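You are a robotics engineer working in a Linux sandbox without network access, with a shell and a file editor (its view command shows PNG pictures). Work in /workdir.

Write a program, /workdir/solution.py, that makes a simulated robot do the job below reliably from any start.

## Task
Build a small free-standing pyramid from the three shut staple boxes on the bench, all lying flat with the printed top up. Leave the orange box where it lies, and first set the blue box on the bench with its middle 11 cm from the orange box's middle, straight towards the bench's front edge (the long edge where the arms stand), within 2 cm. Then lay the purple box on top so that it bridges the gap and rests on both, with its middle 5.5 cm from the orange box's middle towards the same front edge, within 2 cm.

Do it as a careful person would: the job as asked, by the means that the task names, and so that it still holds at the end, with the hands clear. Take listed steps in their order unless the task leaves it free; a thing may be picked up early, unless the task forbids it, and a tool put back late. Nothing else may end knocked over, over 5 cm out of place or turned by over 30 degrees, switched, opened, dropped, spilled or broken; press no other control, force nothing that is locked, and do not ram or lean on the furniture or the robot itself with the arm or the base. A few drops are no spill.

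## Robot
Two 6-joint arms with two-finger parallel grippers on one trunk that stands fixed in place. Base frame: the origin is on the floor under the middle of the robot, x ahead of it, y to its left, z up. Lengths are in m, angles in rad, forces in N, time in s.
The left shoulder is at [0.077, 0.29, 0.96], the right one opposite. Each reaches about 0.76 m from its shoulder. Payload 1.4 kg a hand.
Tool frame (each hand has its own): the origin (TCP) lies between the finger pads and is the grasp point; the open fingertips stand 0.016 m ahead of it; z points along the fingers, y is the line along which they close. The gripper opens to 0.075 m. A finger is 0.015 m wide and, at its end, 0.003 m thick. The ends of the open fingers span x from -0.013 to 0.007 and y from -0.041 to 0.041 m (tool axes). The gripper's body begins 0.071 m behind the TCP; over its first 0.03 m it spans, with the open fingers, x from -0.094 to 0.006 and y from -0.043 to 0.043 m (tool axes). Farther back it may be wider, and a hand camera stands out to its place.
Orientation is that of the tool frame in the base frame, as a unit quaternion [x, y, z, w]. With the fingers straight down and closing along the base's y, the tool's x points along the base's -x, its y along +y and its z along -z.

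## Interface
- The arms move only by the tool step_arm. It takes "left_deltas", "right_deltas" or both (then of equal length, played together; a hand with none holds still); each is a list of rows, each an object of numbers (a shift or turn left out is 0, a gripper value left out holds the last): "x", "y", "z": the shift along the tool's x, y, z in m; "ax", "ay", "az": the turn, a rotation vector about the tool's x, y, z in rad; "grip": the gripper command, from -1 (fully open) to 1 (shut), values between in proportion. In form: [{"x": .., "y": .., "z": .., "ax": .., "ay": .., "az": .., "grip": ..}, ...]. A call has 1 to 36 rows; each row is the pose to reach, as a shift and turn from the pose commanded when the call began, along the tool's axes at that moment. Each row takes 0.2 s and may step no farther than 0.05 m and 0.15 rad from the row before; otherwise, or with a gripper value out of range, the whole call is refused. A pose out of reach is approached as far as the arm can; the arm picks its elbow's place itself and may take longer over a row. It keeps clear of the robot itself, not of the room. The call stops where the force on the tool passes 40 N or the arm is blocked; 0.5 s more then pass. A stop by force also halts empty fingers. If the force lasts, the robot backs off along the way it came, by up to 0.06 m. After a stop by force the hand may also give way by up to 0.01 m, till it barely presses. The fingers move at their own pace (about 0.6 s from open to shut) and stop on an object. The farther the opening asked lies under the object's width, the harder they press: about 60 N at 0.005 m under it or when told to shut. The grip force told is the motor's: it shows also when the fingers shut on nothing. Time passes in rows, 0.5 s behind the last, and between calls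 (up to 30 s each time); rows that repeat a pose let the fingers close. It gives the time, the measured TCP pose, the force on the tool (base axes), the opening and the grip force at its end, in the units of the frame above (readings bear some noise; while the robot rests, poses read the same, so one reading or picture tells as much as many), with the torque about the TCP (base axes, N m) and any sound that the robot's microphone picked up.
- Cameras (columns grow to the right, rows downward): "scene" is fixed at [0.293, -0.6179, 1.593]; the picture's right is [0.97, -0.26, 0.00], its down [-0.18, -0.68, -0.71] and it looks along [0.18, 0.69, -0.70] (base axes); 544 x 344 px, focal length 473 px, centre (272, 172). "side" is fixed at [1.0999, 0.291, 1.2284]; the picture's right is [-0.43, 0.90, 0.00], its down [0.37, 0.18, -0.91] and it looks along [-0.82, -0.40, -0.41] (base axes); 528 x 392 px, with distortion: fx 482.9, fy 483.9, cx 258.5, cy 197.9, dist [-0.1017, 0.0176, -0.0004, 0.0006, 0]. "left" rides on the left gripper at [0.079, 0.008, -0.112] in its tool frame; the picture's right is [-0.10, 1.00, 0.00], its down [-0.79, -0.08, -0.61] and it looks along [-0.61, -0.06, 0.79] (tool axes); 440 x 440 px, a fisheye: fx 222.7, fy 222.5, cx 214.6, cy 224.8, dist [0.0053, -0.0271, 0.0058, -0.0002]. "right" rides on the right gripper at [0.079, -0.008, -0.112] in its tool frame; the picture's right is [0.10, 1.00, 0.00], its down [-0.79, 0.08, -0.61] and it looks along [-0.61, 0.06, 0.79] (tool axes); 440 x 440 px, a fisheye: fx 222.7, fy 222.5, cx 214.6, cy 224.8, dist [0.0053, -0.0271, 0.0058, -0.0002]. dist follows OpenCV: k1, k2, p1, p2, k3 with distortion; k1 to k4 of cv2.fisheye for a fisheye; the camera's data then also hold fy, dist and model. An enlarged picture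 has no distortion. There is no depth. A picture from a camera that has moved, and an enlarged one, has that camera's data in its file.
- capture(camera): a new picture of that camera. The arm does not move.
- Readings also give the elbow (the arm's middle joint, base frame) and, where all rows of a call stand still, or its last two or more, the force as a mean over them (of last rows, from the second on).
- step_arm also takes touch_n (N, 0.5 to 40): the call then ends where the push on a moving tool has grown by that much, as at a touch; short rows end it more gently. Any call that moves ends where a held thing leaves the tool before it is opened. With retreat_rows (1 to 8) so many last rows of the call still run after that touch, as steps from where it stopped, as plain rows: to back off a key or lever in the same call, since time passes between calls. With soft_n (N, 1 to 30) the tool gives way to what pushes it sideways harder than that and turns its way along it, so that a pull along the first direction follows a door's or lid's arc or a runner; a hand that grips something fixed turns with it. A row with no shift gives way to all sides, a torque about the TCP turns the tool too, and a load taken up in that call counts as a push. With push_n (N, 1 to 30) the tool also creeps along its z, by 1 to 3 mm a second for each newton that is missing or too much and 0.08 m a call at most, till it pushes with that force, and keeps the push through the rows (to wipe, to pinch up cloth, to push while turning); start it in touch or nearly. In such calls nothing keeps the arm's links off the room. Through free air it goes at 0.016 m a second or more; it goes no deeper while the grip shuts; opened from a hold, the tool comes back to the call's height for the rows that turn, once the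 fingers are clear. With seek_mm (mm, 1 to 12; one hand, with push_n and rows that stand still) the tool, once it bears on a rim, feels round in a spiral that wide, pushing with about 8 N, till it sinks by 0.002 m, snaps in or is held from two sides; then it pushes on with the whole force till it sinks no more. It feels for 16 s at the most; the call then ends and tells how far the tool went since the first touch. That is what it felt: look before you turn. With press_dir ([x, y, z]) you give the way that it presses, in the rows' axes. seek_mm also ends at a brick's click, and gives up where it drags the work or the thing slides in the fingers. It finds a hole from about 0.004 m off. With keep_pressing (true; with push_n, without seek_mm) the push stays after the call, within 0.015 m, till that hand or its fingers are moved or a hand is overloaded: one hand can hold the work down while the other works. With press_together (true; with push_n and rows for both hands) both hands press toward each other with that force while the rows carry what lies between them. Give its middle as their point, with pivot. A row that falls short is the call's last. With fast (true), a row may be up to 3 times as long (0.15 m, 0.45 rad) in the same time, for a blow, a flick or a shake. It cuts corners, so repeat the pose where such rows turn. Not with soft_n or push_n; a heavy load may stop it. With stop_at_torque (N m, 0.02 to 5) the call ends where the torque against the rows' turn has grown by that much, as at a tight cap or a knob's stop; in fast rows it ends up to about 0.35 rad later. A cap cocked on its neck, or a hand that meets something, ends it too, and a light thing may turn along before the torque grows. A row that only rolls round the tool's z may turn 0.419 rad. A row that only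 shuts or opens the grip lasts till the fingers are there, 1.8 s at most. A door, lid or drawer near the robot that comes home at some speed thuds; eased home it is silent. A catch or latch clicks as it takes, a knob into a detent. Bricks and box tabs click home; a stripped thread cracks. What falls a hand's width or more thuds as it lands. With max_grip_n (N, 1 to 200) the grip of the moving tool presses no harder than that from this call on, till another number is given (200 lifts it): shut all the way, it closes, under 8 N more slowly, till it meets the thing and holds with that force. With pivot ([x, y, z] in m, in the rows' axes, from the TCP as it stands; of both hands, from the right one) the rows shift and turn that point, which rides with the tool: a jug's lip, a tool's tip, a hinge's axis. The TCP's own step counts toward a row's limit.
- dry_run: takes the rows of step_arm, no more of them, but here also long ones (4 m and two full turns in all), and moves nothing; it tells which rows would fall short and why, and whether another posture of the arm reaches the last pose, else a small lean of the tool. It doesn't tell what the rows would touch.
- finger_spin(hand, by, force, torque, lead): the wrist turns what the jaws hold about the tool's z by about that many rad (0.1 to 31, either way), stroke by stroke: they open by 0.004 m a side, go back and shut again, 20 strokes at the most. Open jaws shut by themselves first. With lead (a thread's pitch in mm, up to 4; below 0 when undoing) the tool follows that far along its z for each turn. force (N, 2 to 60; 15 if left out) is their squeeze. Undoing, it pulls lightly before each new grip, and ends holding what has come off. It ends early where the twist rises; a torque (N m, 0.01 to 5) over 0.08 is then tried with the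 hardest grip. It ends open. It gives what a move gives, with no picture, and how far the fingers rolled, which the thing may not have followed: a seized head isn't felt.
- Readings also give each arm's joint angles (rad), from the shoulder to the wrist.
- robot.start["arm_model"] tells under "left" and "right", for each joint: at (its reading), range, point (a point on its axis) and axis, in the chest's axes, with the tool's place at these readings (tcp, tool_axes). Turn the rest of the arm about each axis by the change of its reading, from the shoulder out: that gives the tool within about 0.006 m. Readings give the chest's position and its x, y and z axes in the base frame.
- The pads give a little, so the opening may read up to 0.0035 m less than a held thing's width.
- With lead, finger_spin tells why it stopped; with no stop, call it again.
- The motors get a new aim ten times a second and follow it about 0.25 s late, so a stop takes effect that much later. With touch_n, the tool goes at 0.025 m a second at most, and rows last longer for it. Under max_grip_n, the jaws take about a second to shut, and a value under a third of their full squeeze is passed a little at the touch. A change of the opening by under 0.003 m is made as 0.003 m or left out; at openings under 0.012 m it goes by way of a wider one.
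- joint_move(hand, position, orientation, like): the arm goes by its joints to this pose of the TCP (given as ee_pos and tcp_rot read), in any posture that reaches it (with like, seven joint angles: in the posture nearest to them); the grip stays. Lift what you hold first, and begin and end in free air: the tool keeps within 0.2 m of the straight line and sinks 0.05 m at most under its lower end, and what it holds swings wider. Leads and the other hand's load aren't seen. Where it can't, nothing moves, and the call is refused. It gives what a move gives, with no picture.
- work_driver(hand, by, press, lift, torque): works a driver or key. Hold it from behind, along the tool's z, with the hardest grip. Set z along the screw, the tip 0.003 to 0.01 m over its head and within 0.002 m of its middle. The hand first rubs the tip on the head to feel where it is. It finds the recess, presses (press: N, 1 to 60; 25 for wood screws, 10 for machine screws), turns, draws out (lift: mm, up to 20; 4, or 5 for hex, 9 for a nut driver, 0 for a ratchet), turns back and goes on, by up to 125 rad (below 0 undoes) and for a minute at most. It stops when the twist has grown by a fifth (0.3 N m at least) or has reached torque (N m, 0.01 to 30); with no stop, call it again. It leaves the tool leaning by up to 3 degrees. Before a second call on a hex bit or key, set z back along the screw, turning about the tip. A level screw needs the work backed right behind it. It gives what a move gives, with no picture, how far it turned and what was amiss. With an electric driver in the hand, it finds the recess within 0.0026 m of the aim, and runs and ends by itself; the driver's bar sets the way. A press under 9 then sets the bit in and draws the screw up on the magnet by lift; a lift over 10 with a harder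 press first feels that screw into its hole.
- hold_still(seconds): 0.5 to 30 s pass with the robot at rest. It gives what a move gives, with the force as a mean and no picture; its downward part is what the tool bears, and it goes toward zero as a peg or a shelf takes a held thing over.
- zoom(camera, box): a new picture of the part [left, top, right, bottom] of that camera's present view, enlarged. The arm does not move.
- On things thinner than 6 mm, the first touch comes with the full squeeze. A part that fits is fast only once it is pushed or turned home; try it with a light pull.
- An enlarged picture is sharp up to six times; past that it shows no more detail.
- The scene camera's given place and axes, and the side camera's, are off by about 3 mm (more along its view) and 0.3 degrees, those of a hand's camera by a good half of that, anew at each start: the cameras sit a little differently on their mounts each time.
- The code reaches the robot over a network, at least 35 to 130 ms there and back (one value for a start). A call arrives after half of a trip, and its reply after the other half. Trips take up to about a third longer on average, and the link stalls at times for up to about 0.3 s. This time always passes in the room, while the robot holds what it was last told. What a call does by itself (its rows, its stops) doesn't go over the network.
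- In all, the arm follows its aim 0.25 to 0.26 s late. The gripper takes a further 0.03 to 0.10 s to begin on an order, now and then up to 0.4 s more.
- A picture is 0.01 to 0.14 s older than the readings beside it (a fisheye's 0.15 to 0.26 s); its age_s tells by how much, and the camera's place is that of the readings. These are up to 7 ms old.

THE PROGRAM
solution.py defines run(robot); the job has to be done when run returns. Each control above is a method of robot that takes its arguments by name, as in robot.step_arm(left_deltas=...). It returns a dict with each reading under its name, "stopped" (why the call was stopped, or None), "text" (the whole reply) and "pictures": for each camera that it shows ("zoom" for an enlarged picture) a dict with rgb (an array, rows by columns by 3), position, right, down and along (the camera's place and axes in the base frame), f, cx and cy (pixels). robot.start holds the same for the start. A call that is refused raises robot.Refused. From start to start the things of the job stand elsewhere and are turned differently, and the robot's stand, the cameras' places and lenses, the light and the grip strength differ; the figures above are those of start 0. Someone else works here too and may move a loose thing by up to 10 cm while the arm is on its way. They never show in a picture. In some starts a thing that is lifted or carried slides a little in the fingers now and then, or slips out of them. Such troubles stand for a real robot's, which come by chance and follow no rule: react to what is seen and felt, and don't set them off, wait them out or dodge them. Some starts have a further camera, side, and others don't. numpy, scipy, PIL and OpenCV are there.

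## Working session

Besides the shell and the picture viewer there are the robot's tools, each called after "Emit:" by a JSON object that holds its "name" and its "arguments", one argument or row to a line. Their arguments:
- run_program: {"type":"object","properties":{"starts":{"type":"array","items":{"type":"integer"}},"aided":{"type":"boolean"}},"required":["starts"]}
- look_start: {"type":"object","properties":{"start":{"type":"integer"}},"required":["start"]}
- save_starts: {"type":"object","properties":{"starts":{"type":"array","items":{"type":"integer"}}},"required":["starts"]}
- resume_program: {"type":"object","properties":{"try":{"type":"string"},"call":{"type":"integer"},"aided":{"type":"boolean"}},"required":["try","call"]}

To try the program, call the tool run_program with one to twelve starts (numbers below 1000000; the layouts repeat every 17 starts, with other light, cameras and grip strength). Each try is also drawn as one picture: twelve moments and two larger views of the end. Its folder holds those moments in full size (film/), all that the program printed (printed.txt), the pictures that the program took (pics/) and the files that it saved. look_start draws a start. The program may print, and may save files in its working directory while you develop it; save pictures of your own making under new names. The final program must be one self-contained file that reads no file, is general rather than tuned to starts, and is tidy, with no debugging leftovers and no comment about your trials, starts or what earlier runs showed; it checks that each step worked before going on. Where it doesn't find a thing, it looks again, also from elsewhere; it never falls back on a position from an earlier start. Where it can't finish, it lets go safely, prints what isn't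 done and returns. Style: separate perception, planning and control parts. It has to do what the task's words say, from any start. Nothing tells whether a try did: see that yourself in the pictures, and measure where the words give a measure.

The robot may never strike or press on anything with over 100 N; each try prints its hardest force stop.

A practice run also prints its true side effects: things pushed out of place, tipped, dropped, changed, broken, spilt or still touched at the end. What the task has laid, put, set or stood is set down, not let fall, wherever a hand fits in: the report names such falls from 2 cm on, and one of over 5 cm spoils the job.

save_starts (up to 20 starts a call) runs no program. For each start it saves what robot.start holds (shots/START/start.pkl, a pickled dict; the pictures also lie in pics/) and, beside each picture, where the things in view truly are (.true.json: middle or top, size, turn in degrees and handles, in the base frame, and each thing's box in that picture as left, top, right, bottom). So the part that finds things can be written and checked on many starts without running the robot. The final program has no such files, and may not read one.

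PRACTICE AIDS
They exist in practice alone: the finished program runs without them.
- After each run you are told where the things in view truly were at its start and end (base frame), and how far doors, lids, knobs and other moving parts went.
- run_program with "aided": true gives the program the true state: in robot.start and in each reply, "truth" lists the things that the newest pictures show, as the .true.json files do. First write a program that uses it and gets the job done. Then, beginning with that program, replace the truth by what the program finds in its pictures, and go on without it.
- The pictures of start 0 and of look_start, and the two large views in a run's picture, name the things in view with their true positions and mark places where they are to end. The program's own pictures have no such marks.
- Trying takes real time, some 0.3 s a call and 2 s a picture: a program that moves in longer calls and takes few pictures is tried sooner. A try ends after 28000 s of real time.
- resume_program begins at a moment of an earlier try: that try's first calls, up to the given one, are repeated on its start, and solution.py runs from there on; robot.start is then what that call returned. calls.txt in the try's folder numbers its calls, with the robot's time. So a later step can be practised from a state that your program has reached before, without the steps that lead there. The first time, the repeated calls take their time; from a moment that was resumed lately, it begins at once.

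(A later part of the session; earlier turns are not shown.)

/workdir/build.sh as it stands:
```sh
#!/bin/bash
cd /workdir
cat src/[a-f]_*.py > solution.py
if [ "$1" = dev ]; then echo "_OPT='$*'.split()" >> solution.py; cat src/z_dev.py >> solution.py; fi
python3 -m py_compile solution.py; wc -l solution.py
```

Emit:
{"name": "run_program", "arguments": {
  "starts": [2001,2002,2003,2004,2005,2006,2007,2008,2009]
}}

```text
start 2001: the program ran to its end; ended at 118 s after 124 calls; force stops 0; side effects: none; picture: runs/025_start2001/film.png
truly, at the start (base frame, m): stock staple box middle [0.358, -0.188, 0.795], turned -90.0 degrees; main bench top [0.76, -0.46, 0.78], turned -90.0 degrees; stock staple box middle [0.32, 0.08, 0.795], turned -90.0 degrees; stock staple box flap middle [0.272, 0.08, 0.798], turned to -0.0 degrees (shut 0.0, open 90.0); stock staple box flap middle [0.31, -0.188, 0.798], turned to -0.0 degrees (shut 0.0, open 90.0); stock staple box flap middle [0.546, 0.006, 0.798], turned to -0.0 degrees (shut 0.0, open 90.0); stock staple box middle [0.594, 0.006, 0.795], turned -90.0 degrees
truly, at the end (base frame, m): stock staple box middle [0.485, 0.007, 0.795], turned -89.0 degrees; main bench top [0.76, -0.46, 0.78], turned -90.0 degrees; stock staple box middle [0.541, 0.006, 0.825], turned -91.0 degrees; stock staple box flap middle [0.493, 0.007, 0.828], turned to -0.0 degrees (shut 0.0, open 90.0); stock staple box flap middle [0.546, 0.006, 0.798], turned to -0.0 degrees (shut 0.0, open 90.0); stock staple box flap middle [0.437, 0.007, 0.798], turned to -0.0 degrees (shut 0.0, open 90.0); stock staple box middle [0.594, 0.006, 0.795], turned -90.0 degrees; staple strip middle [0.663, -0.405, 0.783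], turned 143.0 degrees; staple strip middle [0.629, -0.452, 0.783], turned 172.0 degrees; staple strip middle [0.635, -0.464, 0.788], turned -155.0 degrees; staple strip middle [0.646, -0.475, 0.789], turned -153.0 degrees; staple strip middle [0.673, -0.463, 0.783], turned 172.0 degrees; staple strip middle [0.66, -0.485, 0.783], turned 177.0 degrees; staple strip middle [0.646, -0.509, 0.783], turned -174.0 degrees
truly, parts that move: stock staple box flap turns from 0 (shut) to 90 (open) degrees: -0 at the start, -0 to -0 on the way, -0 at the end; stock staple box flap turns from 0 (shut) to 90 (open) degrees: -0 at the start, -0 to -0 on the way, -0 at the end; stock staple box flap turns from 0 (shut) to 90 (open) degrees: -0 at the start, -0 to -0 on the way, -0 at the end; magazine cover slides from 0 (shut) to 95 (open) mm: 0 at the start, 0 to 0 on the way, 0 at the end; stapler trigger turns from 0 (shut) to 17 (open) degrees: -0 at the start, -0 to -0 on the way, -0 at the end; orange stapler catch slides from 0 (shut) to 10 (open) mm: -0 at the start, -0 to -0 on the way, -0 at the end; stock staple box flap turns from 0 (shut) to 90 (open) degrees: -0 at the start, -0 to -0 on the way, -0 at the end; stock staple box flap turns from 0 (shut) to 90 (open) degrees: -0 at the start, -0 to -0 on the way, -0 at the end
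Done: the blue box lies in front of the orange one, and the purple box bridges both.

start 2002: the program ran to its end; ended at 112 s after 116 calls; force stops 0; side effects: none; picture: runs/025_start2002/film.png
truly, at the start (base frame, m): stock staple box middle [0.373, -0.189, 0.795], turned -90.0 degrees; main bench top [0.71, -0.46, 0.78], turned -90.0 degrees; stock staple box middle [0.348, 0.341, 0.795], turned -90.0 degrees; stock staple box flap middle [0.3, 0.341, 0.798], turned to -0.0 degrees (shut 0.0, open 90.0); stock staple box flap middle [0.325, -0.189, 0.798], turned to -0.0 degrees (shut 0.0, open 90.0); stock staple box flap middle [0.518, 0.118, 0.798], turned to -0.0 degrees (shut 0.0, open 90.0); stock staple box middle [0.566, 0.118, 0.795], turned -90.0 degrees; stapler trigger middle [0.629, 0.466, 0.803], turned to -0.0 degrees (shut 0.0, open 17.0); magazine cover middle [0.595, 0.507, 0.813], slid to 0.0 (shut 0.0, open 0.095); air stapler middle [0.646, 0.515, 0.803], turned 88.0 degrees
truly, at the end (base frame, m): stock staple box middle [0.456, 0.12, 0.795], turned -90.0 degrees; main bench top [0.71, -0.46, 0.78], turned -90.0 degrees; stock staple box middle [0.511, 0.117, 0.825], turned -91.0 degrees; stock staple box flap middle [0.463, 0.118, 0.828], turned to -0.0 degrees (shut 0.0, open 90.0); stock staple box flap middle [0.408, 0.121, 0.798], turned to -0.0 degrees (shut 0.0, open 90.0); stock staple box middle [0.566, 0.118, 0.795], turned -90.0 degrees; stapler trigger middle [0.629, 0.466, 0.803], turned to -0.0 degrees (shut 0.0, open 17.0); air stapler middle [0.646, 0.515, 0.803], turned 88.0 degrees; staple strip middle [0.613, -0.405, 0.783], turned 143.0 degrees; magazine cover middle [0.595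, 0.507, 0.813], slid to 0.0 (shut 0.0, open 0.095); staple strip middle [0.579, -0.452, 0.783], turned 172.0 degrees; staple strip middle [0.585, -0.464, 0.788], turned -155.0 degrees
truly, parts that move: stock staple box flap turns from 0 (shut) to 90 (open) degrees: -0 at the start, -0 to -0 on the way, -0 at the end; stock staple box flap turns from 0 (shut) to 90 (open) degrees: -0 at the start, -0 to -0 on the way, -0 at the end; stock staple box flap turns from 0 (shut) to 90 (open) degrees: -0 at the start, -0 to -0 on the way, -0 at the end; stapler trigger turns from 0 (shut) to 17 (open) degrees: -0 at the start, -0 to -0 on the way, -0 at the end; magazine cover slides from 0 (shut) to 95 (open) mm: 0 at the start, 0 to 0 on the way, 0 at the end; orange stapler catch slides from 0 (shut) to 10 (open) mm: -0 at the start, -0 to -0 on the way, -0 at the end; stock staple box flap turns from 0 (shut) to 90 (open) degrees: -0 at the start, -0 to -0 on the way, -0 at the end; stock staple box flap turns from 0 (shut) to 90 (open) degrees: -0 at the start, -0 to -0 on the way, -0 at the end
Done: the blue box lies in front of the orange one, and the purple box bridges both.

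start 2003: the program ran to its end; ended at 108 s after 111 calls; force stops 0; side effects: none; picture: runs/025_start2003/film.png
truly, at the start (base frame, m): stock staple box middle [0.504, -0.184, 0.795], turned -90.0 degrees; main bench top [0.76, -0.46, 0.78], turned -90.0 degrees; stock staple box middle [0.466, 0.152, 0.795], turned -90.0 degrees; stock staple box flap middle [0.418, 0.152, 0.798], turned to -0.0 degrees (shut 0.0, open 90.0); seat wadding middle [0.279, -0.779, 0.841], its own corners [[0.355, -0.63, 0.852], [0.181, -0.9, 0.854], [0.181, -0.957, 0.829], [0.392, -0.611, 0.829]], 86% lying open; stock staple box flap middle [0.566, -0.047, 0.798], turned to -0.0 degrees (shut 0.0, open 90.0); stock staple box flap middle [0.456, -0.184, 0.798], turned to -0.0 degrees (shut 0.0, open 90.0); stock staple box middle [0.614, -0.047, 0.795], turned -90.0 degrees; staple strip middle [0.629, -0.452, 0.783], turned 172.0 degrees; staple strip middle [0.635, -0.464, 0.788], turned -155.0 degrees; staple strip middle [0.646, -0.475, 0.789], turned -153.0 degrees; staple strip middle [0.646, -0.509, 0.783], turned -174.0 degrees
truly, at the end (base frame, m): stock staple box middle [0.505, -0.047, 0.795], turned -90.0 degrees; main bench top [0.76, -0.46, 0.78], turned -90.0 degrees; stock staple box middle [0.558, -0.046, 0.825], turned -90.0 degrees; stock staple box flap middle [0.51, -0.046, 0.828], turned to -0.0 degrees (shut 0.0, open 90.0); stock staple box flap middle [0.456, -0.047, 0.798], turned to -0.0 degrees (shut 0.0, open 90.0); stock staple box middle [0.614, -0.047, 0.795], turned -90.0 degrees; staple strip middle [0.629, -0.452, 0.783], turned 172.0 degrees; staple strip middle [0.635, -0.464, 0.788], turned -155.0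 degrees; staple strip middle [0.663, -0.405, 0.783], turned 143.0 degrees; staple strip middle [0.646, -0.475, 0.789], turned -153.0 degrees; staple strip middle [0.66, -0.485, 0.783], turned 177.0 degrees; staple strip middle [0.673, -0.463, 0.783], turned 172.0 degrees; staple strip middle [0.646, -0.509, 0.783], turned -174.0 degrees; staple strip middle [0.658, -0.523, 0.787], turned -135.0 degrees
truly, parts that move: stock staple box flap turns from 0 (shut) to 90 (open) degrees: -0 at the start, -0 to -0 on the way, -0 at the end; stock staple box flap turns from 0 (shut) to 90 (open) degrees: -0 at the start, -0 to -0 on the way, -0 at the end; stock staple box flap turns from 0 (shut) to 90 (open) degrees: -0 at the start, -0 to -0 on the way, -0 at the end; magazine cover slides from 0 (shut) to 95 (open) mm: 0 at the start, 0 to 0 on the way, 0 at the end; stapler trigger turns from 0 (shut) to 17 (open) degrees: -0 at the start, -0 to -0 on the way, -0 at the end; stock staple box flap turns from 0 (shut) to 90 (open) degrees: -0 at the start, -0 to -0 on the way, -0 at the end; stock staple box flap turns from 0 (shut) to 90 (open) degrees: -0 at the start, -0 to -0 on the way, -0 at the end; stock staple box flap turns from 0 (shut) to 90 (open) degrees: -0 at the start, -0 to -0 on the way, -0 at the end
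Done: the blue box lies in front of the orange one, and the purple box bridges both.

start 2004: the program ran to its end; ended at 116 s after 116 calls; force stops 0; side effects: none; picture: runs/025_start2004/film.png
truly, at the start (base frame, m): stock staple box middle [0.425, -0.141, 0.795], turned -90.0 degrees; main bench top [0.81, -0.46, 0.78], turned -90.0 degrees; stock staple box middle [0.389, 0.252, 0.795], turned -90.0 degrees; stock staple box flap middle [0.341, 0.252, 0.798], turned to -0.0 degrees (shut 0.0, open 90.0); stock staple box flap middle [0.495, 0.114, 0.798], turned to -0.0 degrees (shut 0.0, open 90.0); stock staple box middle [0.543, 0.114, 0.795], turned -90.0 degrees; stock staple box flap middle [0.377, -0.141, 0.798], turned to -0.0 degrees (shut 0.0, open 90.0); seat wadding middle [0.329, -0.779, 0.841], its own corners [[0.405, -0.63, 0.852], [0.231, -0.9, 0.854], [0.231, -0.957, 0.829], [0.442, -0.611, 0.829]], 86% lying open
truly, at the end (base frame, m): stock staple box middle [0.433, 0.114, 0.795], turned -90.0 degrees; main bench top [0.81, -0.46, 0.78], turned -90.0 degrees; stock staple box middle [0.489, 0.111, 0.825], turned -91.0 degrees; stock staple box flap middle [0.441, 0.111, 0.828], turned to -0.0 degrees (shut 0.0, open 90.0); stock staple box middle [0.543, 0.114, 0.795], turned -90.0 degrees; stock staple box flap middle [0.385, 0.114, 0.798], turned to -0.0 degrees (shut 0.0, open 90.0)
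truly, parts that move: stock staple box flap turns from 0 (shut) to 90 (open) degrees: -0 at the start, -0 to -0 on the way, -0 at the end; stock staple box flap turns from 0 (shut) to 90 (open) degrees: -0 at the start, -0 to -0 on the way, -0 at the end; stock staple box flap turns from 0 (shut) to 90 (open) degrees: -0 at the start, -0 to -0 on the way, -0 at the end; magazine cover slides from 0 (shut) to 95 (open) mm: 0 at the start, 0 to 0 on the way, 0 at the end; stapler trigger turns from 0 (shut) to 17 (open) degrees: -0 at the start, -0 to -0 on the way, -0 at the end; orange stapler catch slides from 0 (shut) to 10 (open) mm: -0 at the start, -0 to -0 on the way, -0 at the end; stock staple box flap turns from 0 (shut) to 90 (open) degrees: -0 at the start, -0 to -0 on the way, -0 at the end; stock staple box flap turns from 0 (shut) to 90 (open) degrees: -0 at the start, -0 to -0 on the way, -0 at the end
Done: the blue box lies in front of the orange one, and the purple box bridges both.

start 2005: the program ran to its end; ended at 101 s after 103 calls; force stops 0; side effects: none; picture: runs/025_start2005/film.png
truly, at the start (base frame, m): stock staple box middle [0.335, 0.02, 0.795], turned -90.0 degrees; main bench top [0.71, -0.41, 0.78], turned -90.0 degrees; stock staple box middle [0.379, 0.281, 0.795], turned -90.0 degrees; stock staple box flap middle [0.331, 0.281, 0.798], turned to -0.0 degrees (shut 0.0, open 90.0); stock staple box flap middle [0.287, 0.02, 0.798], turned to -0.0 degrees (shut 0.0, open 90.0); stock staple box flap middle [0.48, 0.181, 0.798], turned to -0.0 degrees (shut 0.0, open 90.0); stock staple box middle [0.528, 0.181, 0.795], turned -90.0 degrees; magazine cover middle [0.595, 0.557, 0.813],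 slid to 0.0 (shut 0.0, open 0.095); stapler trigger middle [0.629, 0.516, 0.803], turned to -0.0 degrees (shut 0.0, open 17.0); air stapler middle [0.646, 0.565, 0.803], turned 88.0 degrees
truly, at the end (base frame, m): stock staple box middle [0.42, 0.183, 0.795], turned -90.0 degrees; main bench top [0.71, -0.41, 0.78], turned -90.0 degrees; stock staple box middle [0.476, 0.18, 0.825], turned -90.0 degrees; stock staple box flap middle [0.428, 0.181, 0.828], turned to -0.0 degrees (shut 0.0, open 90.0); stock staple box middle [0.528, 0.181, 0.795], turned -90.0 degrees; stock staple box flap middle [0.372, 0.183, 0.798], turned to -0.0 degrees (shut 0.0, open 90.0); stapler trigger middle [0.629, 0.516, 0.803], turned to -0.0 degrees (shut 0.0, open 17.0); magazine cover middle [0.595, 0.557, 0.813], slid to 0.0 (shut 0.0, open 0.095); air stapler middle [0.646, 0.565, 0.803], turned 88.0 degrees; staple strip middle [0.613, -0.355, 0.783], turned 143.0 degrees; staple strip middle [0.579, -0.402, 0.783], turned 172.0 degrees
truly, parts that move: stock staple box flap turns from 0 (shut) to 90 (open) degrees: -0 at the start, -0 to -0 on the way, -0 at the end; stock staple box flap turns from 0 (shut) to 90 (open) degrees: -0 at the start, -0 to -0 on the way, -0 at the end; stock staple box flap turns from 0 (shut) to 90 (open) degrees: -0 at the start, -0 to -0 on the way, -0 at the end; magazine cover slides from 0 (shut) to 95 (open) mm: 0 at the start, 0 to 0 on the way, 0 at the end; stapler trigger turns from 0 (shut) to 17 (open) degrees: -0 at the start, -0 to -0 on the way, -0 at the end; stock staple box flap turns from 0 (shut) to 90 (open) degrees: -0 at the start, -0 to -0 on the way, -0 at the end; stock staple box flap turns from 0 (shut) to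 90 (open) degrees: -0 at the start, -0 to -0 on the way, -0 at the end; stock staple box flap turns from 0 (shut) to 90 (open) degrees: -0 at the start, -0 to -0 on the way, -0 at the end
Done: the blue box lies in front of the orange one, and the purple box bridges both.

start 2006: the program ran to its end; ended at 113 s after 114 calls; force stops 0; side effects: none; picture: runs/025_start2006/film.png
truly, at the start (base frame, m): stock staple box middle [0.56, -0.164, 0.795], turned -90.0 degrees; main bench top [0.81, -0.46, 0.78], turned -90.0 degrees; stock staple box middle [0.539, 0.165, 0.795], turned -90.0 degrees; stock staple box flap middle [0.491, 0.165, 0.798], turned to -0.0 degrees (shut 0.0, open 90.0); seat wadding middle [0.329, -0.779, 0.841], its own corners [[0.405, -0.63, 0.852], [0.231, -0.9, 0.854], [0.231, -0.957, 0.829], [0.442, -0.611, 0.829]], 86% lying open; stock staple box flap middle [0.634, 0.049, 0.798], turned to -0.0 degrees (shut 0.0, open 90.0); stock staple box middle [0.682, 0.049, 0.795], turned -90.0 degrees; stock staple box flap middle [0.512, -0.164, 0.798], turned to -0.0 degrees (shut 0.0, open 90.0); staple strip middle [0.679, -0.452, 0.783], turned 172.0 degrees
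truly, at the end (base frame, m): stock staple box middle [0.573, 0.048, 0.795], turned -90.0 degrees; main bench top [0.81, -0.46, 0.78], turned -90.0 degrees; stock staple box middle [0.627, 0.048, 0.825], turned -90.0 degrees; stock staple box flap middle [0.579, 0.048, 0.828], turned to -0.0 degrees (shut 0.0, open 90.0); stock staple box flap middle [0.525, 0.048, 0.798], turned to -0.0 degrees (shut 0.0, open 90.0); stock staple box middle [0.682, 0.049, 0.795], turned -90.0 degrees; staple strip middle [0.713, -0.405, 0.783], turned 143.0 degrees; staple strip middle [0.679, -0.452, 0.783], turned 172.0 degrees
truly, parts that move: stock staple box flap turns from 0 (shut) to 90 (open) degrees: -0 at the start, -0 to -0 on the way, -0 at the end; stock staple box flap turns from 0 (shut) to 90 (open) degrees: -0 at the start, -0 to -0 on the way, 0 at the end; stock staple box flap turns from 0 (shut) to 90 (open) degrees: -0 at the start, -0 to -0 on the way, -0 at the end; magazine cover slides from 0 (shut) to 95 (open) mm: 0 at the start, 0 to 0 on the way, 0 at the end; stapler trigger turns from 0 (shut) to 17 (open) degrees: -0 at the start, -0 to -0 on the way, -0 at the end; stock staple box flap turns from 0 (shut) to 90 (open) degrees: -0 at the start, -0 to -0 on the way, -0 at the end; stock staple box flap turns from 0 (shut) to 90 (open) degrees: -0 at the start, -0 to -0 on the way, -0 at the end; stock staple box flap turns from 0 (shut) to 90 (open) degrees: -0 at the start, -0 to -0 on the way, -0 at the end
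Done: the blue box lies in front of the orange one, and the purple box bridges both.

start 2007: the program ran to its end; ended at 112 s after 116 calls; force stops 0; side effects: none; picture: runs/025_start2007/film.png
truly, at the start (base frame, m): stock staple box middle [0.476, -0.018, 0.795], turned -90.0 degrees; main bench top [0.81, -0.46, 0.78], turned -90.0 degrees; stock staple box middle [0.456, 0.374, 0.795], turned -90.0 degrees; stock staple box flap middle [0.408, 0.374, 0.798], turned to -0.0 degrees (shut 0.0, open 90.0); stock staple box flap middle [0.428, -0.018, 0.798], turned to -0.0 degrees (shut 0.0, open 90.0); stock staple box flap middle [0.635, 0.192, 0.798], turned to -0.0 degrees (shut 0.0, open 90.0); seat wadding middle [0.329, -0.779, 0.841], its own corners [[0.405, -0.63, 0.852], [0.231, -0.9, 0.854], [0.231, -0.957, 0.829], [0.442, -0.611, 0.829]], 86% lying open; staple strip middle [0.679, -0.452, 0.783], turned 172.0 degrees; staple strip middle [0.685, -0.464, 0.788], turned -155.0 degrees; staple strip middle [0.696, -0.475, 0.789], turned -153.0 degrees; stock staple box middle [0.683, 0.192, 0.795], turned -90.0 degrees; staple strip middle [0.713, -0.405, 0.783], turned 143.0 degrees; staple strip middle [0.696, -0.509, 0.783], turned -174.0 degrees
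truly, at the end (base frame, m): stock staple box middle [0.575, 0.191, 0.795], turned -90.0 degrees; main bench top [0.81, -0.46, 0.78], turned -90.0 degrees; stock staple box middle [0.63, 0.191, 0.825], turned -90.0 degrees; stock staple box flap middle [0.581, 0.191, 0.828], turned to -0.0 degrees (shut 0.0, open 90.0); stock staple box flap middle [0.635, 0.192, 0.798], turned to -0.0 degrees (shut 0.0, open 90.0); stock staple box flap middle [0.527, 0.191, 0.798], turned to -0.0 degrees (shut 0.0, open 90.0); stock staple box middle [0.683, 0.192, 0.795], turned -90.0 degrees; stapler trigger middle [0.729, 0.466, 0.803], turned to -0.0 degrees (shut 0.0, open 17.0); magazine cover middle [0.695, 0.507, 0.813], slid to 0.0 (shut 0.0, open 0.095); air stapler middle [0.746, 0.515, 0.803], turned 88.0 degrees; orange stapler catch middle [0.721, 0.583, 0.816], slid to -0.0 (shut 0.0, open 0.01)
truly, parts that move: stock staple box flap turns from 0 (shut) to 90 (open) degrees: -0 at the start, -0 to -0 on the way, -0 at the end; stock staple box flap turns from 0 (shut) to 90 (open) degrees: -0 at the start, -0 to -0 on the way, -0 at the end; stock staple box flap turns from 0 (shut) to 90 (open) degrees: -0 at the start, -0 to -0 on the way, -0 at the end; stock staple box flap turns from 0 (shut) to 90 (open) degrees: -0 at the start, -0 to -0 on the way, -0 at the end; stock staple box flap turns from 0 (shut) to 90 (open) degrees: -0 at the start, -0 to -0 on the way, -0 at the end; stock staple box flap turns from 0 (shut) to 90 (open) degrees: -0 at the start, -0 to -0 on the way, -0 at the end; stapler trigger turns from 0 (shut) to 17 (open) degrees: -0 at the start, -0 to -0 on the way, -0 at the end; stock staple box flap turns from 0 (shut) to 90 (open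) degrees: -0 at the start, -0 to -0 on the way, -0 at the end
Done: the blue box lies in front of the orange one, and the purple box bridges both.

start 2008: the program ran to its end; ended at 172 s after 163 calls; force stops 0; side effects: none; picture: runs/025_start2008/film.png
truly, at the start (base frame, m): stock staple box middle [0.583, -0.371, 0.795], turned -90.0 degrees; main bench top [0.76, -0.51, 0.78], turned -90.0 degrees; stock staple box middle [0.566, 0.11, 0.795], turned -90.0 degrees; stock staple box flap middle [0.518, 0.11, 0.798], turned to -0.0 degrees (shut 0.0, open 90.0); stock staple box flap middle [0.535, -0.371, 0.798], turned to -0.0 degrees (shut 0.0, open 90.0); seat wadding middle [0.279, -0.829, 0.841], its own corners [[0.355, -0.68, 0.852], [0.181, -0.95, 0.854], [0.181, -1.007, 0.829], [0.392, -0.661, 0.829]], 86% lying open; stock staple box flap middle [0.636, 0.011, 0.798], turned to -0.0 degrees (shut 0.0, open 90.0); staple strip middle [0.629, -0.502, 0.783], turned 172.0 degrees; staple strip middle [0.635, -0.514, 0.788], turned -155.0 degrees; staple strip middle [0.646, -0.525, 0.789], turned -153.0 degrees; staple strip middle [0.646, -0.559, 0.783], turned -174.0 degrees
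truly, at the end (base frame, m): stock staple box middle [0.573, 0.01, 0.795], turned -90.0 degrees; main bench top [0.76, -0.51, 0.78], turned -90.0 degrees; stock staple box middle [0.629, 0.009, 0.825], turned -90.0 degrees; stock staple box flap middle [0.581, 0.009, 0.828], turned to -0.0 degrees (shut 0.0, open 90.0); stock staple box flap middle [0.525, 0.009, 0.798], turned to -0.0 degrees (shut 0.0, open 90.0); stock staple box flap middle [0.636, 0.011, 0.798], turned to 0.8 degrees (shut 0.0, open 90.0); stock staple box middle [0.684, 0.011, 0.795], turned -90.0 degrees; staple strip middle [0.663, -0.455, 0.783], turned 143.0 degrees; staple strip middle [0.629, -0.502, 0.783], turned 172.0 degrees; staple strip middle [0.635, -0.514, 0.788], turned -155.0 degrees; staple strip middle [0.646, -0.525, 0.789], turned -153.0 degrees
truly, parts that move: stock staple box flap turns from 0 (shut) to 90 (open) degrees: -0 at the start, -0 to -0 on the way, -0 at the end; stock staple box flap turns from 0 (shut) to 90 (open) degrees: -0 at the start, -0 to -0 on the way, -0 at the end; stock staple box flap turns from 0 (shut) to 90 (open) degrees: -0 at the start, -0 to 0.8 on the way, 0.8 at the end; magazine cover slides from 0 (shut) to 95 (open) mm: 0 at the start, 0 to 0 on the way, 0 at the end; stapler trigger turns from 0 (shut) to 17 (open) degrees: -0 at the start, -0 to -0 on the way, -0 at the end; orange stapler catch slides from 0 (shut) to 10 (open) mm: -0 at the start, -0 to -0 on the way, -0 at the end; stock staple box flap turns from 0 (shut) to 90 (open) degrees: -0 at the start, -0 to -0 on the way, -0 at the end; stock staple box flap turns from 0 (shut) to 90 (open) degrees: -0 at the start, -0 to -0 on the way, -0 at the end
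Trouble: the place of the purple box is out of reach
Done: the blue box lies in front of the orange one, and the purple box bridges both.

start 2009: the program ran to its end; ended at 103 s after 110 calls; force stops 0; side effects: none; picture: runs/025_start2009/film.png
truly, at the start (base frame, m): stock staple box middle [0.405, -0.373, 0.795], turned -90.0 degrees; main bench top [0.76, -0.46, 0.78], turned -90.0 degrees; stock staple box middle [0.384, 0.07, 0.795], turned -90.0 degrees; stock staple box flap middle [0.336, 0.07, 0.798], turned to -0.0 degrees (shut 0.0, open 90.0); stock staple box flap middle [0.357, -0.373, 0.798], turned to -0.0 degrees (shut 0.0, open 90.0); seat wadding middle [0.279, -0.779, 0.841], its own corners [[0.355, -0.63, 0.852], [0.181, -0.9, 0.854], [0.181, -0.957, 0.829], [0.392, -0.611, 0.829]], 86% lying open; stock staple box flap middle [0.571, -0.094, 0.798], turned to -0.0 degrees (shut 0.0, open 90.0); stock staple box middle [0.619, -0.094, 0.795], turned -90.0 degrees
truly, at the end (base frame, m): stock staple box middle [0.51, -0.093, 0.795], turned -90.0 degrees; main bench top [0.76, -0.46, 0.78], turned -90.0 degrees; stock staple box middle [0.568, -0.094, 0.825], turned -90.0 degrees; stock staple box flap middle [0.519, -0.095, 0.828], turned to -0.0 degrees (shut 0.0, open 90.0); stock staple box flap middle [0.462, -0.093, 0.798], turned to -0.0 degrees (shut 0.0, open 90.0); stock staple box middle [0.619, -0.094, 0.795], turned -90.0 degrees; staple strip middle [0.663, -0.405, 0.783], turned 143.0 degrees; magazine cover middle [0.645, 0.507, 0.813], slid to 0.0 (shut 0.0, open 0.095); staple strip middle [0.629, -0.452, 0.783], turned 172.0 degrees; stapler trigger middle [0.679, 0.466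, 0.803], turned to -0.0 degrees (shut 0.0, open 17.0); staple strip middle [0.635, -0.464, 0.788], turned -155.0 degrees; air stapler middle [0.696, 0.515, 0.803], turned 88.0 degrees; staple strip middle [0.646, -0.475, 0.789], turned -153.0 degrees; staple strip middle [0.673, -0.463, 0.783], turned 172.0 degrees; staple strip middle [0.66, -0.485, 0.783], turned 177.0 degrees
truly, parts that move: stock staple box flap turns from 0 (shut) to 90 (open) degrees: -0 at the start, -0 to -0 on the way, -0 at the end; stock staple box flap turns from 0 (shut) to 90 (open) degrees: -0 at the start, -0 to -0 on the way, -0 at the end; stock staple box flap turns from 0 (shut) to 90 (open) degrees: -0 at the start, -0 to -0 on the way, -0 at the end; stock staple box flap turns from 0 (shut) to 90 (open) degrees: -0 at the start, -0 to -0 on the way, -0 at the end; stock staple box flap turns from 0 (shut) to 90 (open) degrees: -0 at the start, -0 to -0 on the way, -0 at the end; stock staple box flap turns from 0 (shut) to 90 (open) degrees: 0 at the start, 0 to 0 on the way, 0 at the end; stock staple box flap turns from 0 (shut) to 90 (open) degrees: 0 at the start, 0 to 0 on the way, 0 at the end; stock staple box flap turns from 0 (shut) to 90 (open) degrees: -0 at the start, -0 to -0 on the way, -0 at the end
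Done: the blue box lies in front of the orange one, and the purple box bridges both.
```

View /workdir/runs/025_start2008/film.png

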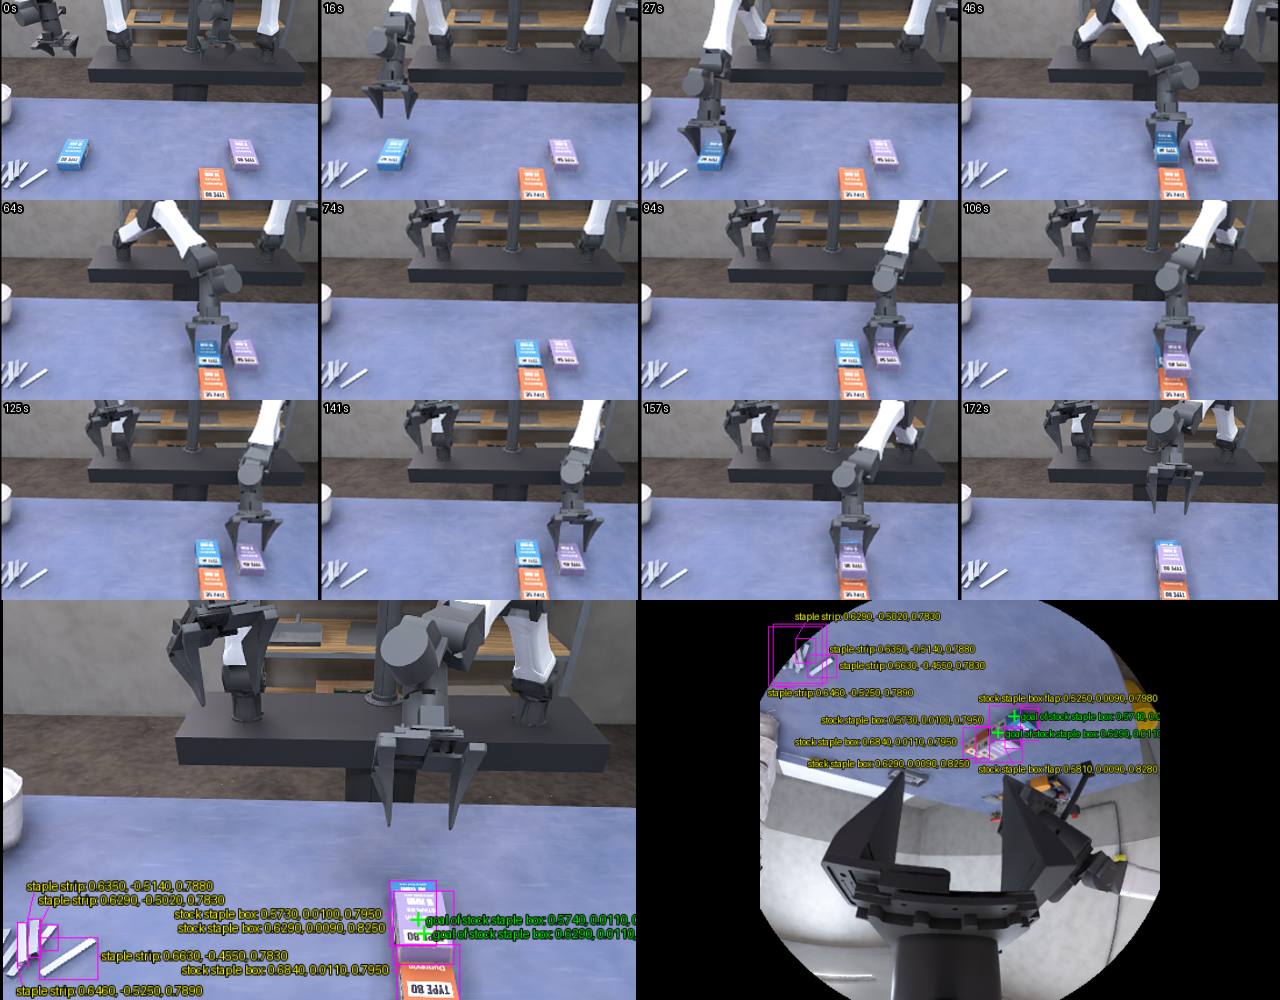

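```bash
cd /workdir; ./build.sh dev
```

```text
1547 solution.py
```

Emit:
{"name": "run_program", "arguments": {
  "starts": [2008,87]
}}

```text
start 2008: the program ran to its end; ended at 181 s after 164 calls; force stops 0; side effects: none; picture: runs/026_start2008/film.png
truly, at the start (base frame, m): stock staple box middle [0.583, -0.371, 0.795], turned -90.0 degrees; main bench top [0.76, -0.51, 0.78], turned -90.0 degrees; stock staple box middle [0.566, 0.11, 0.795], turned -90.0 degrees; stock staple box flap middle [0.518, 0.11, 0.798], turned to -0.0 degrees (shut 0.0, open 90.0); stock staple box flap middle [0.535, -0.371, 0.798], turned to -0.0 degrees (shut 0.0, open 90.0); seat wadding middle [0.279, -0.829, 0.841], its own corners [[0.355, -0.68, 0.852], [0.181, -0.95, 0.854], [0.181, -1.007, 0.829], [0.392, -0.661, 0.829]], 86% lying open; stock staple box flap middle [0.636, 0.011, 0.798], turned to -0.0 degrees (shut 0.0, open 90.0); staple strip middle [0.629, -0.502, 0.783], turned 172.0 degrees; staple strip middle [0.635, -0.514, 0.788], turned -155.0 degrees; staple strip middle [0.646, -0.525, 0.789], turned -153.0 degrees; staple strip middle [0.646, -0.559, 0.783], turned -174.0 degrees
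truly, at the end (base frame, m): stock staple box middle [0.574, 0.009, 0.795], turned -90.0 degrees; main bench top [0.76, -0.51, 0.78], turned -90.0 degrees; stock staple box middle [0.631, 0.01, 0.825], turned -90.0 degrees; stock staple box flap middle [0.582, 0.01, 0.828], turned to -0.0 degrees (shut 0.0, open 90.0); stock staple box flap middle [0.526, 0.009, 0.798], turned to -0.0 degrees (shut 0.0, open 90.0); stock staple box flap middle [0.636, 0.011, 0.798], turned to -0.0 degrees (shut 0.0, open 90.0); stock staple box middle [0.684, 0.011, 0.795], turned -90.0 degrees; staple strip middle [0.663, -0.455, 0.783], turned 143.0 degrees; staple strip middle [0.629, -0.502, 0.783], turned 172.0 degrees; staple strip middle [0.635, -0.514, 0.788], turned -155.0 degrees; staple strip middle [0.646, -0.525, 0.789], turned -153.0 degrees; staple strip middle [0.673, -0.513, 0.783], turned 172.0 degrees
truly, parts that move: stock staple box flap turns from 0 (shut) to 90 (open) degrees: -0 at the start, -0 to -0 on the way, -0 at the end; stock staple box flap turns from 0 (shut) to 90 (open) degrees: -0 at the start, -0 to -0 on the way, -0 at the end; stock staple box flap turns from 0 (shut) to 90 (open) degrees: -0 at the start, -0 to -0 on the way, -0 at the end; magazine cover slides from 0 (shut) to 95 (open) mm: 0 at the start, 0 to 0 on the way, 0 at the end; stapler trigger turns from 0 (shut) to 17 (open) degrees: -0 at the start, -0 to -0 on the way, -0 at the end; orange stapler catch slides from 0 (shut) to 10 (open) mm: -0 at the start, -0 to -0 on the way, -0 at the end; stock staple box flap turns from 0 (shut) to 90 (open) degrees: -0 at the start, -0 to -0 on the way, -0 at the end; stock staple box flap turns from 0 (shut) to 90 (open) degrees: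 -0 at the start, -0 to -0 on the way, -0 at the end
Trouble: the place of the purple box is out of reach
Done: the blue box lies in front of the orange one, and the purple box bridges both.

start 87: the program ran to its end; ended at 117 s after 118 calls; force stops 0; side effects: none; picture: runs/026_start87/film.png
truly, at the start (base frame, m): stock staple box middle [0.583, -0.371, 0.795], turned -90.0 degrees; main bench top [0.76, -0.51, 0.78], turned -90.0 degrees; stock staple box middle [0.566, 0.11, 0.795], turned -90.0 degrees; stock staple box flap middle [0.518, 0.11, 0.798], turned to -0.0 degrees (shut 0.0, open 90.0); stock staple box flap middle [0.636, 0.011, 0.798], turned to -0.0 degrees (shut 0.0, open 90.0); stock staple box flap middle [0.535, -0.371, 0.798], turned to -0.0 degrees (shut 0.0, open 90.0); seat wadding middle [0.279, -0.829, 0.841], its own corners [[0.355, -0.68, 0.852], [0.181, -0.95, 0.854], [0.181, -1.007, 0.829], [0.392, -0.661, 0.829]], 86% lying open; stock staple box middle [0.684, 0.011, 0.795], turned -90.0 degrees; staple strip middle [0.629, -0.502, 0.783], turned 172.0 degrees; staple strip middle [0.635, -0.514, 0.788], turned -155.0 degrees
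truly, at the end (base frame, m): stock staple box middle [0.575, 0.011, 0.795], turned -89.0 degrees; main bench top [0.76, -0.51, 0.78], turned -90.0 degrees; stock staple box middle [0.632, 0.008, 0.825], turned -90.0 degrees; stock staple box flap middle [0.584, 0.008, 0.828], turned to -0.0 degrees (shut 0.0, open 90.0); stock staple box flap middle [0.527, 0.01, 0.798], turned to -0.0 degrees (shut 0.0, open 90.0); stock staple box middle [0.684, 0.011, 0.795], turned -90.0 degrees; staple strip middle [0.663, -0.455, 0.783], turned 143.0 degrees; staple strip middle [0.629, -0.502, 0.783], turned 172.0 degrees; staple strip middle [0.635, -0.514, 0.788], turned -155.0 degrees; staple strip middle [0.646, -0.525, 0.789], turned -153.0 degrees; staple strip middle [0.673, -0.513, 0.783], turned 172.0 degrees
truly, parts that move: stock staple box flap turns from 0 (shut) to 90 (open) degrees: -0 at the start, -0 to -0 on the way, -0 at the end; stock staple box flap turns from 0 (shut) to 90 (open) degrees: -0 at the start, -0 to -0 on the way, -0 at the end; stock staple box flap turns from 0 (shut) to 90 (open) degrees: -0 at the start, -0 to -0 on the way, -0 at the end; magazine cover slides from 0 (shut) to 95 (open) mm: 0 at the start, 0 to 0 on the way, 0 at the end; stapler trigger turns from 0 (shut) to 17 (open) degrees: -0 at the start, -0 to -0 on the way, -0 at the end; orange stapler catch slides from 0 (shut) to 10 (open) mm: -0 at the start, -0 to -0 on the way, -0 at the end; stock staple box flap turns from 0 (shut) to 90 (open) degrees: -0 at the start, -0 to -0 on the way, -0 at the end; stock staple box flap turns from 0 (shut) to 90 (open) degrees: -0 at the start, -0 to -0 on the way, -0 at the end
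Done: the blue box lies in front of the orange one, and the purple box bridges both.
```

```bash
cd /workdir; cp final_candidate.txt solution.py; for r in 026_start2008 026_start87; do echo == $r; awk '/TRANSFER \(.purple/{f=1} f' runs/$r/log.txt | grep "TRANSFER\|Trouble\|in l tool\|shut\|  E l\|move->\[6" | cut -c1-150 | head -30; done
```

```text
== 026_start2008
TRANSFER ('purple', 'left', 'lean 45', '[-20.0 0.0 7.0]', np.False_, False)
      E l[-3.9 -10.2 14.5][-5.2 -3.8 3.5] r[0.2 7.5 -9.4][-0.7 3.0 -1.7]
      purple [567.5 109.0 796.8][-0.0 -0.0 -0.4] lv 0 in l tool [-25.6 -0.8 40.2] lean 44.4
      E l[-3.8 -11.0 14.2][-4.8 -3.9 3.3]
      purple [566.8 109.0 796.8][0.0 0.0 -0.4] lv 0 in l tool [-17.4 -1.2 44.0] lean 45.5
      E l[-4.1 -11.0 14.1][-5.1 -3.9 3.2]
      purple [567.6 108.6 796.9][0.0 0.0 -0.4] lv 0 in l tool [-22.4 2.5 3.8] lean 44.5
      E l[-3.9 -11.3 13.4][-5.1 -3.9 3.2]
  shut 0.0626 9.8 [-2.9, 1.0, 1.1]
  t101.7 l move->[606 16 843] err [-0.7 -3.3 6.9][-1.0 -1.4 -0.2] F[-4.1, 2.8, 1.2] el 0.87 op 0.0626 gf 10.5  
  t102.9 l move->[606 16 843] err [-2.9 0.0 -4.9][0.5 -0.0 0.0] F[-5.4, 4.6, 0.2] el 0.85 op 0.0626 gf 10.9  
      blue [573.2 9.7 796.7][0.0 0.2 1.9] lv 0 in l tool [26.6 10.0 38.5] lean 45.8
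      purple [621.5 22.8 831.4][-0.5 -0.4 0.5] lv None in l tool [-21.9 -2.0 3.8] lean 45.2
      E l[-7.1 -7.2 10.8][-6.3 -4.8 3.7] r[-1.7 4.8 -3.2][-1.5 2.9 -1.7]
      purple [623.0 23.5 831.3][-0.5 -0.6 0.5] lv None in l tool [-23.1 -2.8 4.0] lean 45.0
      E l[-7.1 -7.2 10.8][-6.3 -4.8 3.7]
  t109.0 l move->[600 21 843] err [-0.3 -0.0 -5.0][0.1 0.4 0.1] F[-4.3, 3.5, -1.1] el 0.82 op 0.0626 gf 10.5  
  t110.0 l move->[600 21 843] err [0.8 -0.6 0.1][0.1 0.2 0.0] F[-3.5, 1.9, -1.3] el 0.79 op 0.0626 gf 10.2  
Trouble: the place of the purple box is out of reach
      E l[-3.8 -7.9 12.5][-5.2 -4.1 3.6] r[0.6 8.9 -6.7][-1.0 3.1 -1.7]
TRANSFER ('purple', 'left', 'lean 50', '[-20.0 0.0 7.0]', np.False_, False)
      E l[-4.6 -6.7 15.1][-5.4 -4.0 3.4] r[0.5 9.4 -9.4][-0.6 3.2 -1.5]
      E l[-4.6 -7.0 15.7][-5.5 -4.1 3.3]
      purple [583.0 123.9 796.8][-0.0 -0.0 -0.9] lv 0 in l tool [-20.0 1.4 45.7] lean 50.9
      E l[-4.9 -6.9 15.8][-5.5 -4.0 3.2]
      purple [584.6 123.4 796.8][0.0 0.0 -0.9] lv 0 in l tool [-23.7 2.3 5.1] lean 49.6
      E l[-4.5 -6.9 16.0][-5.4 -4.2 3.4]
  shut 0.063 7.6 [-2.4, 0.3, 1.1]
  t156.5 l move->[602 16 844] err [-5.6 -1.3 0.1][-0.4 -0.5 -0.3] F[-5.7, 4.8, 0.8] el 1.09 op 0.063 gf 7.3  
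      blue [573.7 10.4 796.6][-0.0 0.3 2.0] lv 0 in l tool [20.7 3.7 45.1] lean 51.3
== 026_start87
TRANSFER ('purple', 'left', 'lean 50', '[-20.0 0.0 7.0]', np.False_, False)
      E l[4.3 -7.6 21.4][-5.3 -4.0 2.6] r[5.5 7.4 -5.4][-0.8 3.0 -2.1]
      purple [575.0 109.4 800.6][0.0 0.0 -0.2] lv 0 in l tool [-23.2 -0.1 39.5] lean 49.7
      E l[4.5 -8.8 20.5][-5.3 -4.3 2.3]
      purple [574.5 109.0 800.6][-0.0 -0.0 -0.8] lv 0 in l tool [-17.8 -0.9 45.3] lean 50.4
      E l[4.2 -8.9 20.7][-4.9 -4.2 2.2]
      purple [573.1 108.9 800.6][0.0 0.0 -0.8] lv 0 in l tool [-19.5 1.1 6.8] lean 49.9
      E l[4.4 -8.8 20.8][-5.0 -4.2 2.3]
  shut 0.0628 9.7 [-0.7, 0.2, 0.6]
  t96.8 l move->[615 15 848] err [-3.0 -0.3 0.8][-0.4 -1.2 -0.1] F[-10.2, 8.9, 0.8] el 1.08 op 0.0628 gf 9.3  
      purple [628.7 19.8 842.5][-0.9 -1.1 0.2] lv None in l tool [-21.5 -0.7 4.4] lean 51.0
      E l[-0.7 -4.3 18.7][-5.7 -4.8 2.5] r[1.5 4.2 0.4][-1.3 3.1 -2.0]
  t100.3 l move->[611 11 843] err [-0.0 0.7 -0.3][-0.3 -0.0 -0.2] F[-4.8, 3.6, 0.6] el 0.98 op 0.0628 gf 10.3  
      purple [630.1 14.7 836.4][0.6 0.7 -0.2] lv None in l tool [-22.0 -1.3 4.9] lean 51.0
      E l[-3.2 -3.0 17.5][-4.9 -4.1 2.6] r[-1.8 3.5 -0.9][-1.0 3.0 -2.1]
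  t104.0 l move->[610 12 834] err [-0.3 0.5 2.0][0.4 0.4 0.3] F[-2.6, 2.7, 1.5] el 0.98 op 0.0628 gf 10.5 touch 
  t105.0 l move->[610 12 832] err [1.9 -0.6 3.4][-0.2 -0.7 0.2] F[5.8, -2.8, 2.1] el 1.00 op 0.0628 gf 10.2 touch 
  t105.9 l move->[613 11 838] err [-0.7 -0.4 -2.7][0.1 0.3 -0.2] F[0.3, 0.0, 2.6] el 1.00 op 0.0628 gf 9.8  
      purple [635.9 12.2 830.8][-0.2 -0.2 0.0] lv 1 in l tool [-21.9 -1.7 5.1] lean 51.2
      E l[-2.3 -2.3 17.6][-4.9 -3.3 2.5] r[-5.0 5.3 -1.3][-0.8 3.1 -2.7]
  t110.4 l move->[614 11 847] err [-2.0 0.8 -12.2][0.5 0.9 -0.1] F[-2.7, 2.2, -0.1] el 1.00 op 0.0749 gf 0.0 touch 
  t111.6 l move->[614 11 845] err [-1.8 0.4 -9.6][0.2 0.7 0.2] F[-0.1, 1.4, -2.6] el 0.99 op 0.0749 gf 0.1 touch 
  t112.8 l move->[614 11 847] err [1.4 -1.9 0.2][-0.2 -0.2 0.2] F[1.4, -0.9, -2.1] el 0.97 op 0.0749 gf 0.1 touch 
  t114.1 l move->[614 11 858] err [1.0 -1.5 -0.6][-0.2 -0.1 0.1] F[0.5, 0.3, -1.7] el 0.96 op 0.0749 gf 0.0 touch 
  t115.2 l move->[614 11 867] err [0.9 -0.8 4.1][-0.1 -0.0 -0.2] F[3.6, -0.9, -2.6] el 0.94 op 0.0749 gf 0.0 touch 
      E l[-0.1 -5.7 18.1][-5.7 -3.4 2.6] r[0.9 7.8 -2.6][-0.9 3.0 -2.4]
```

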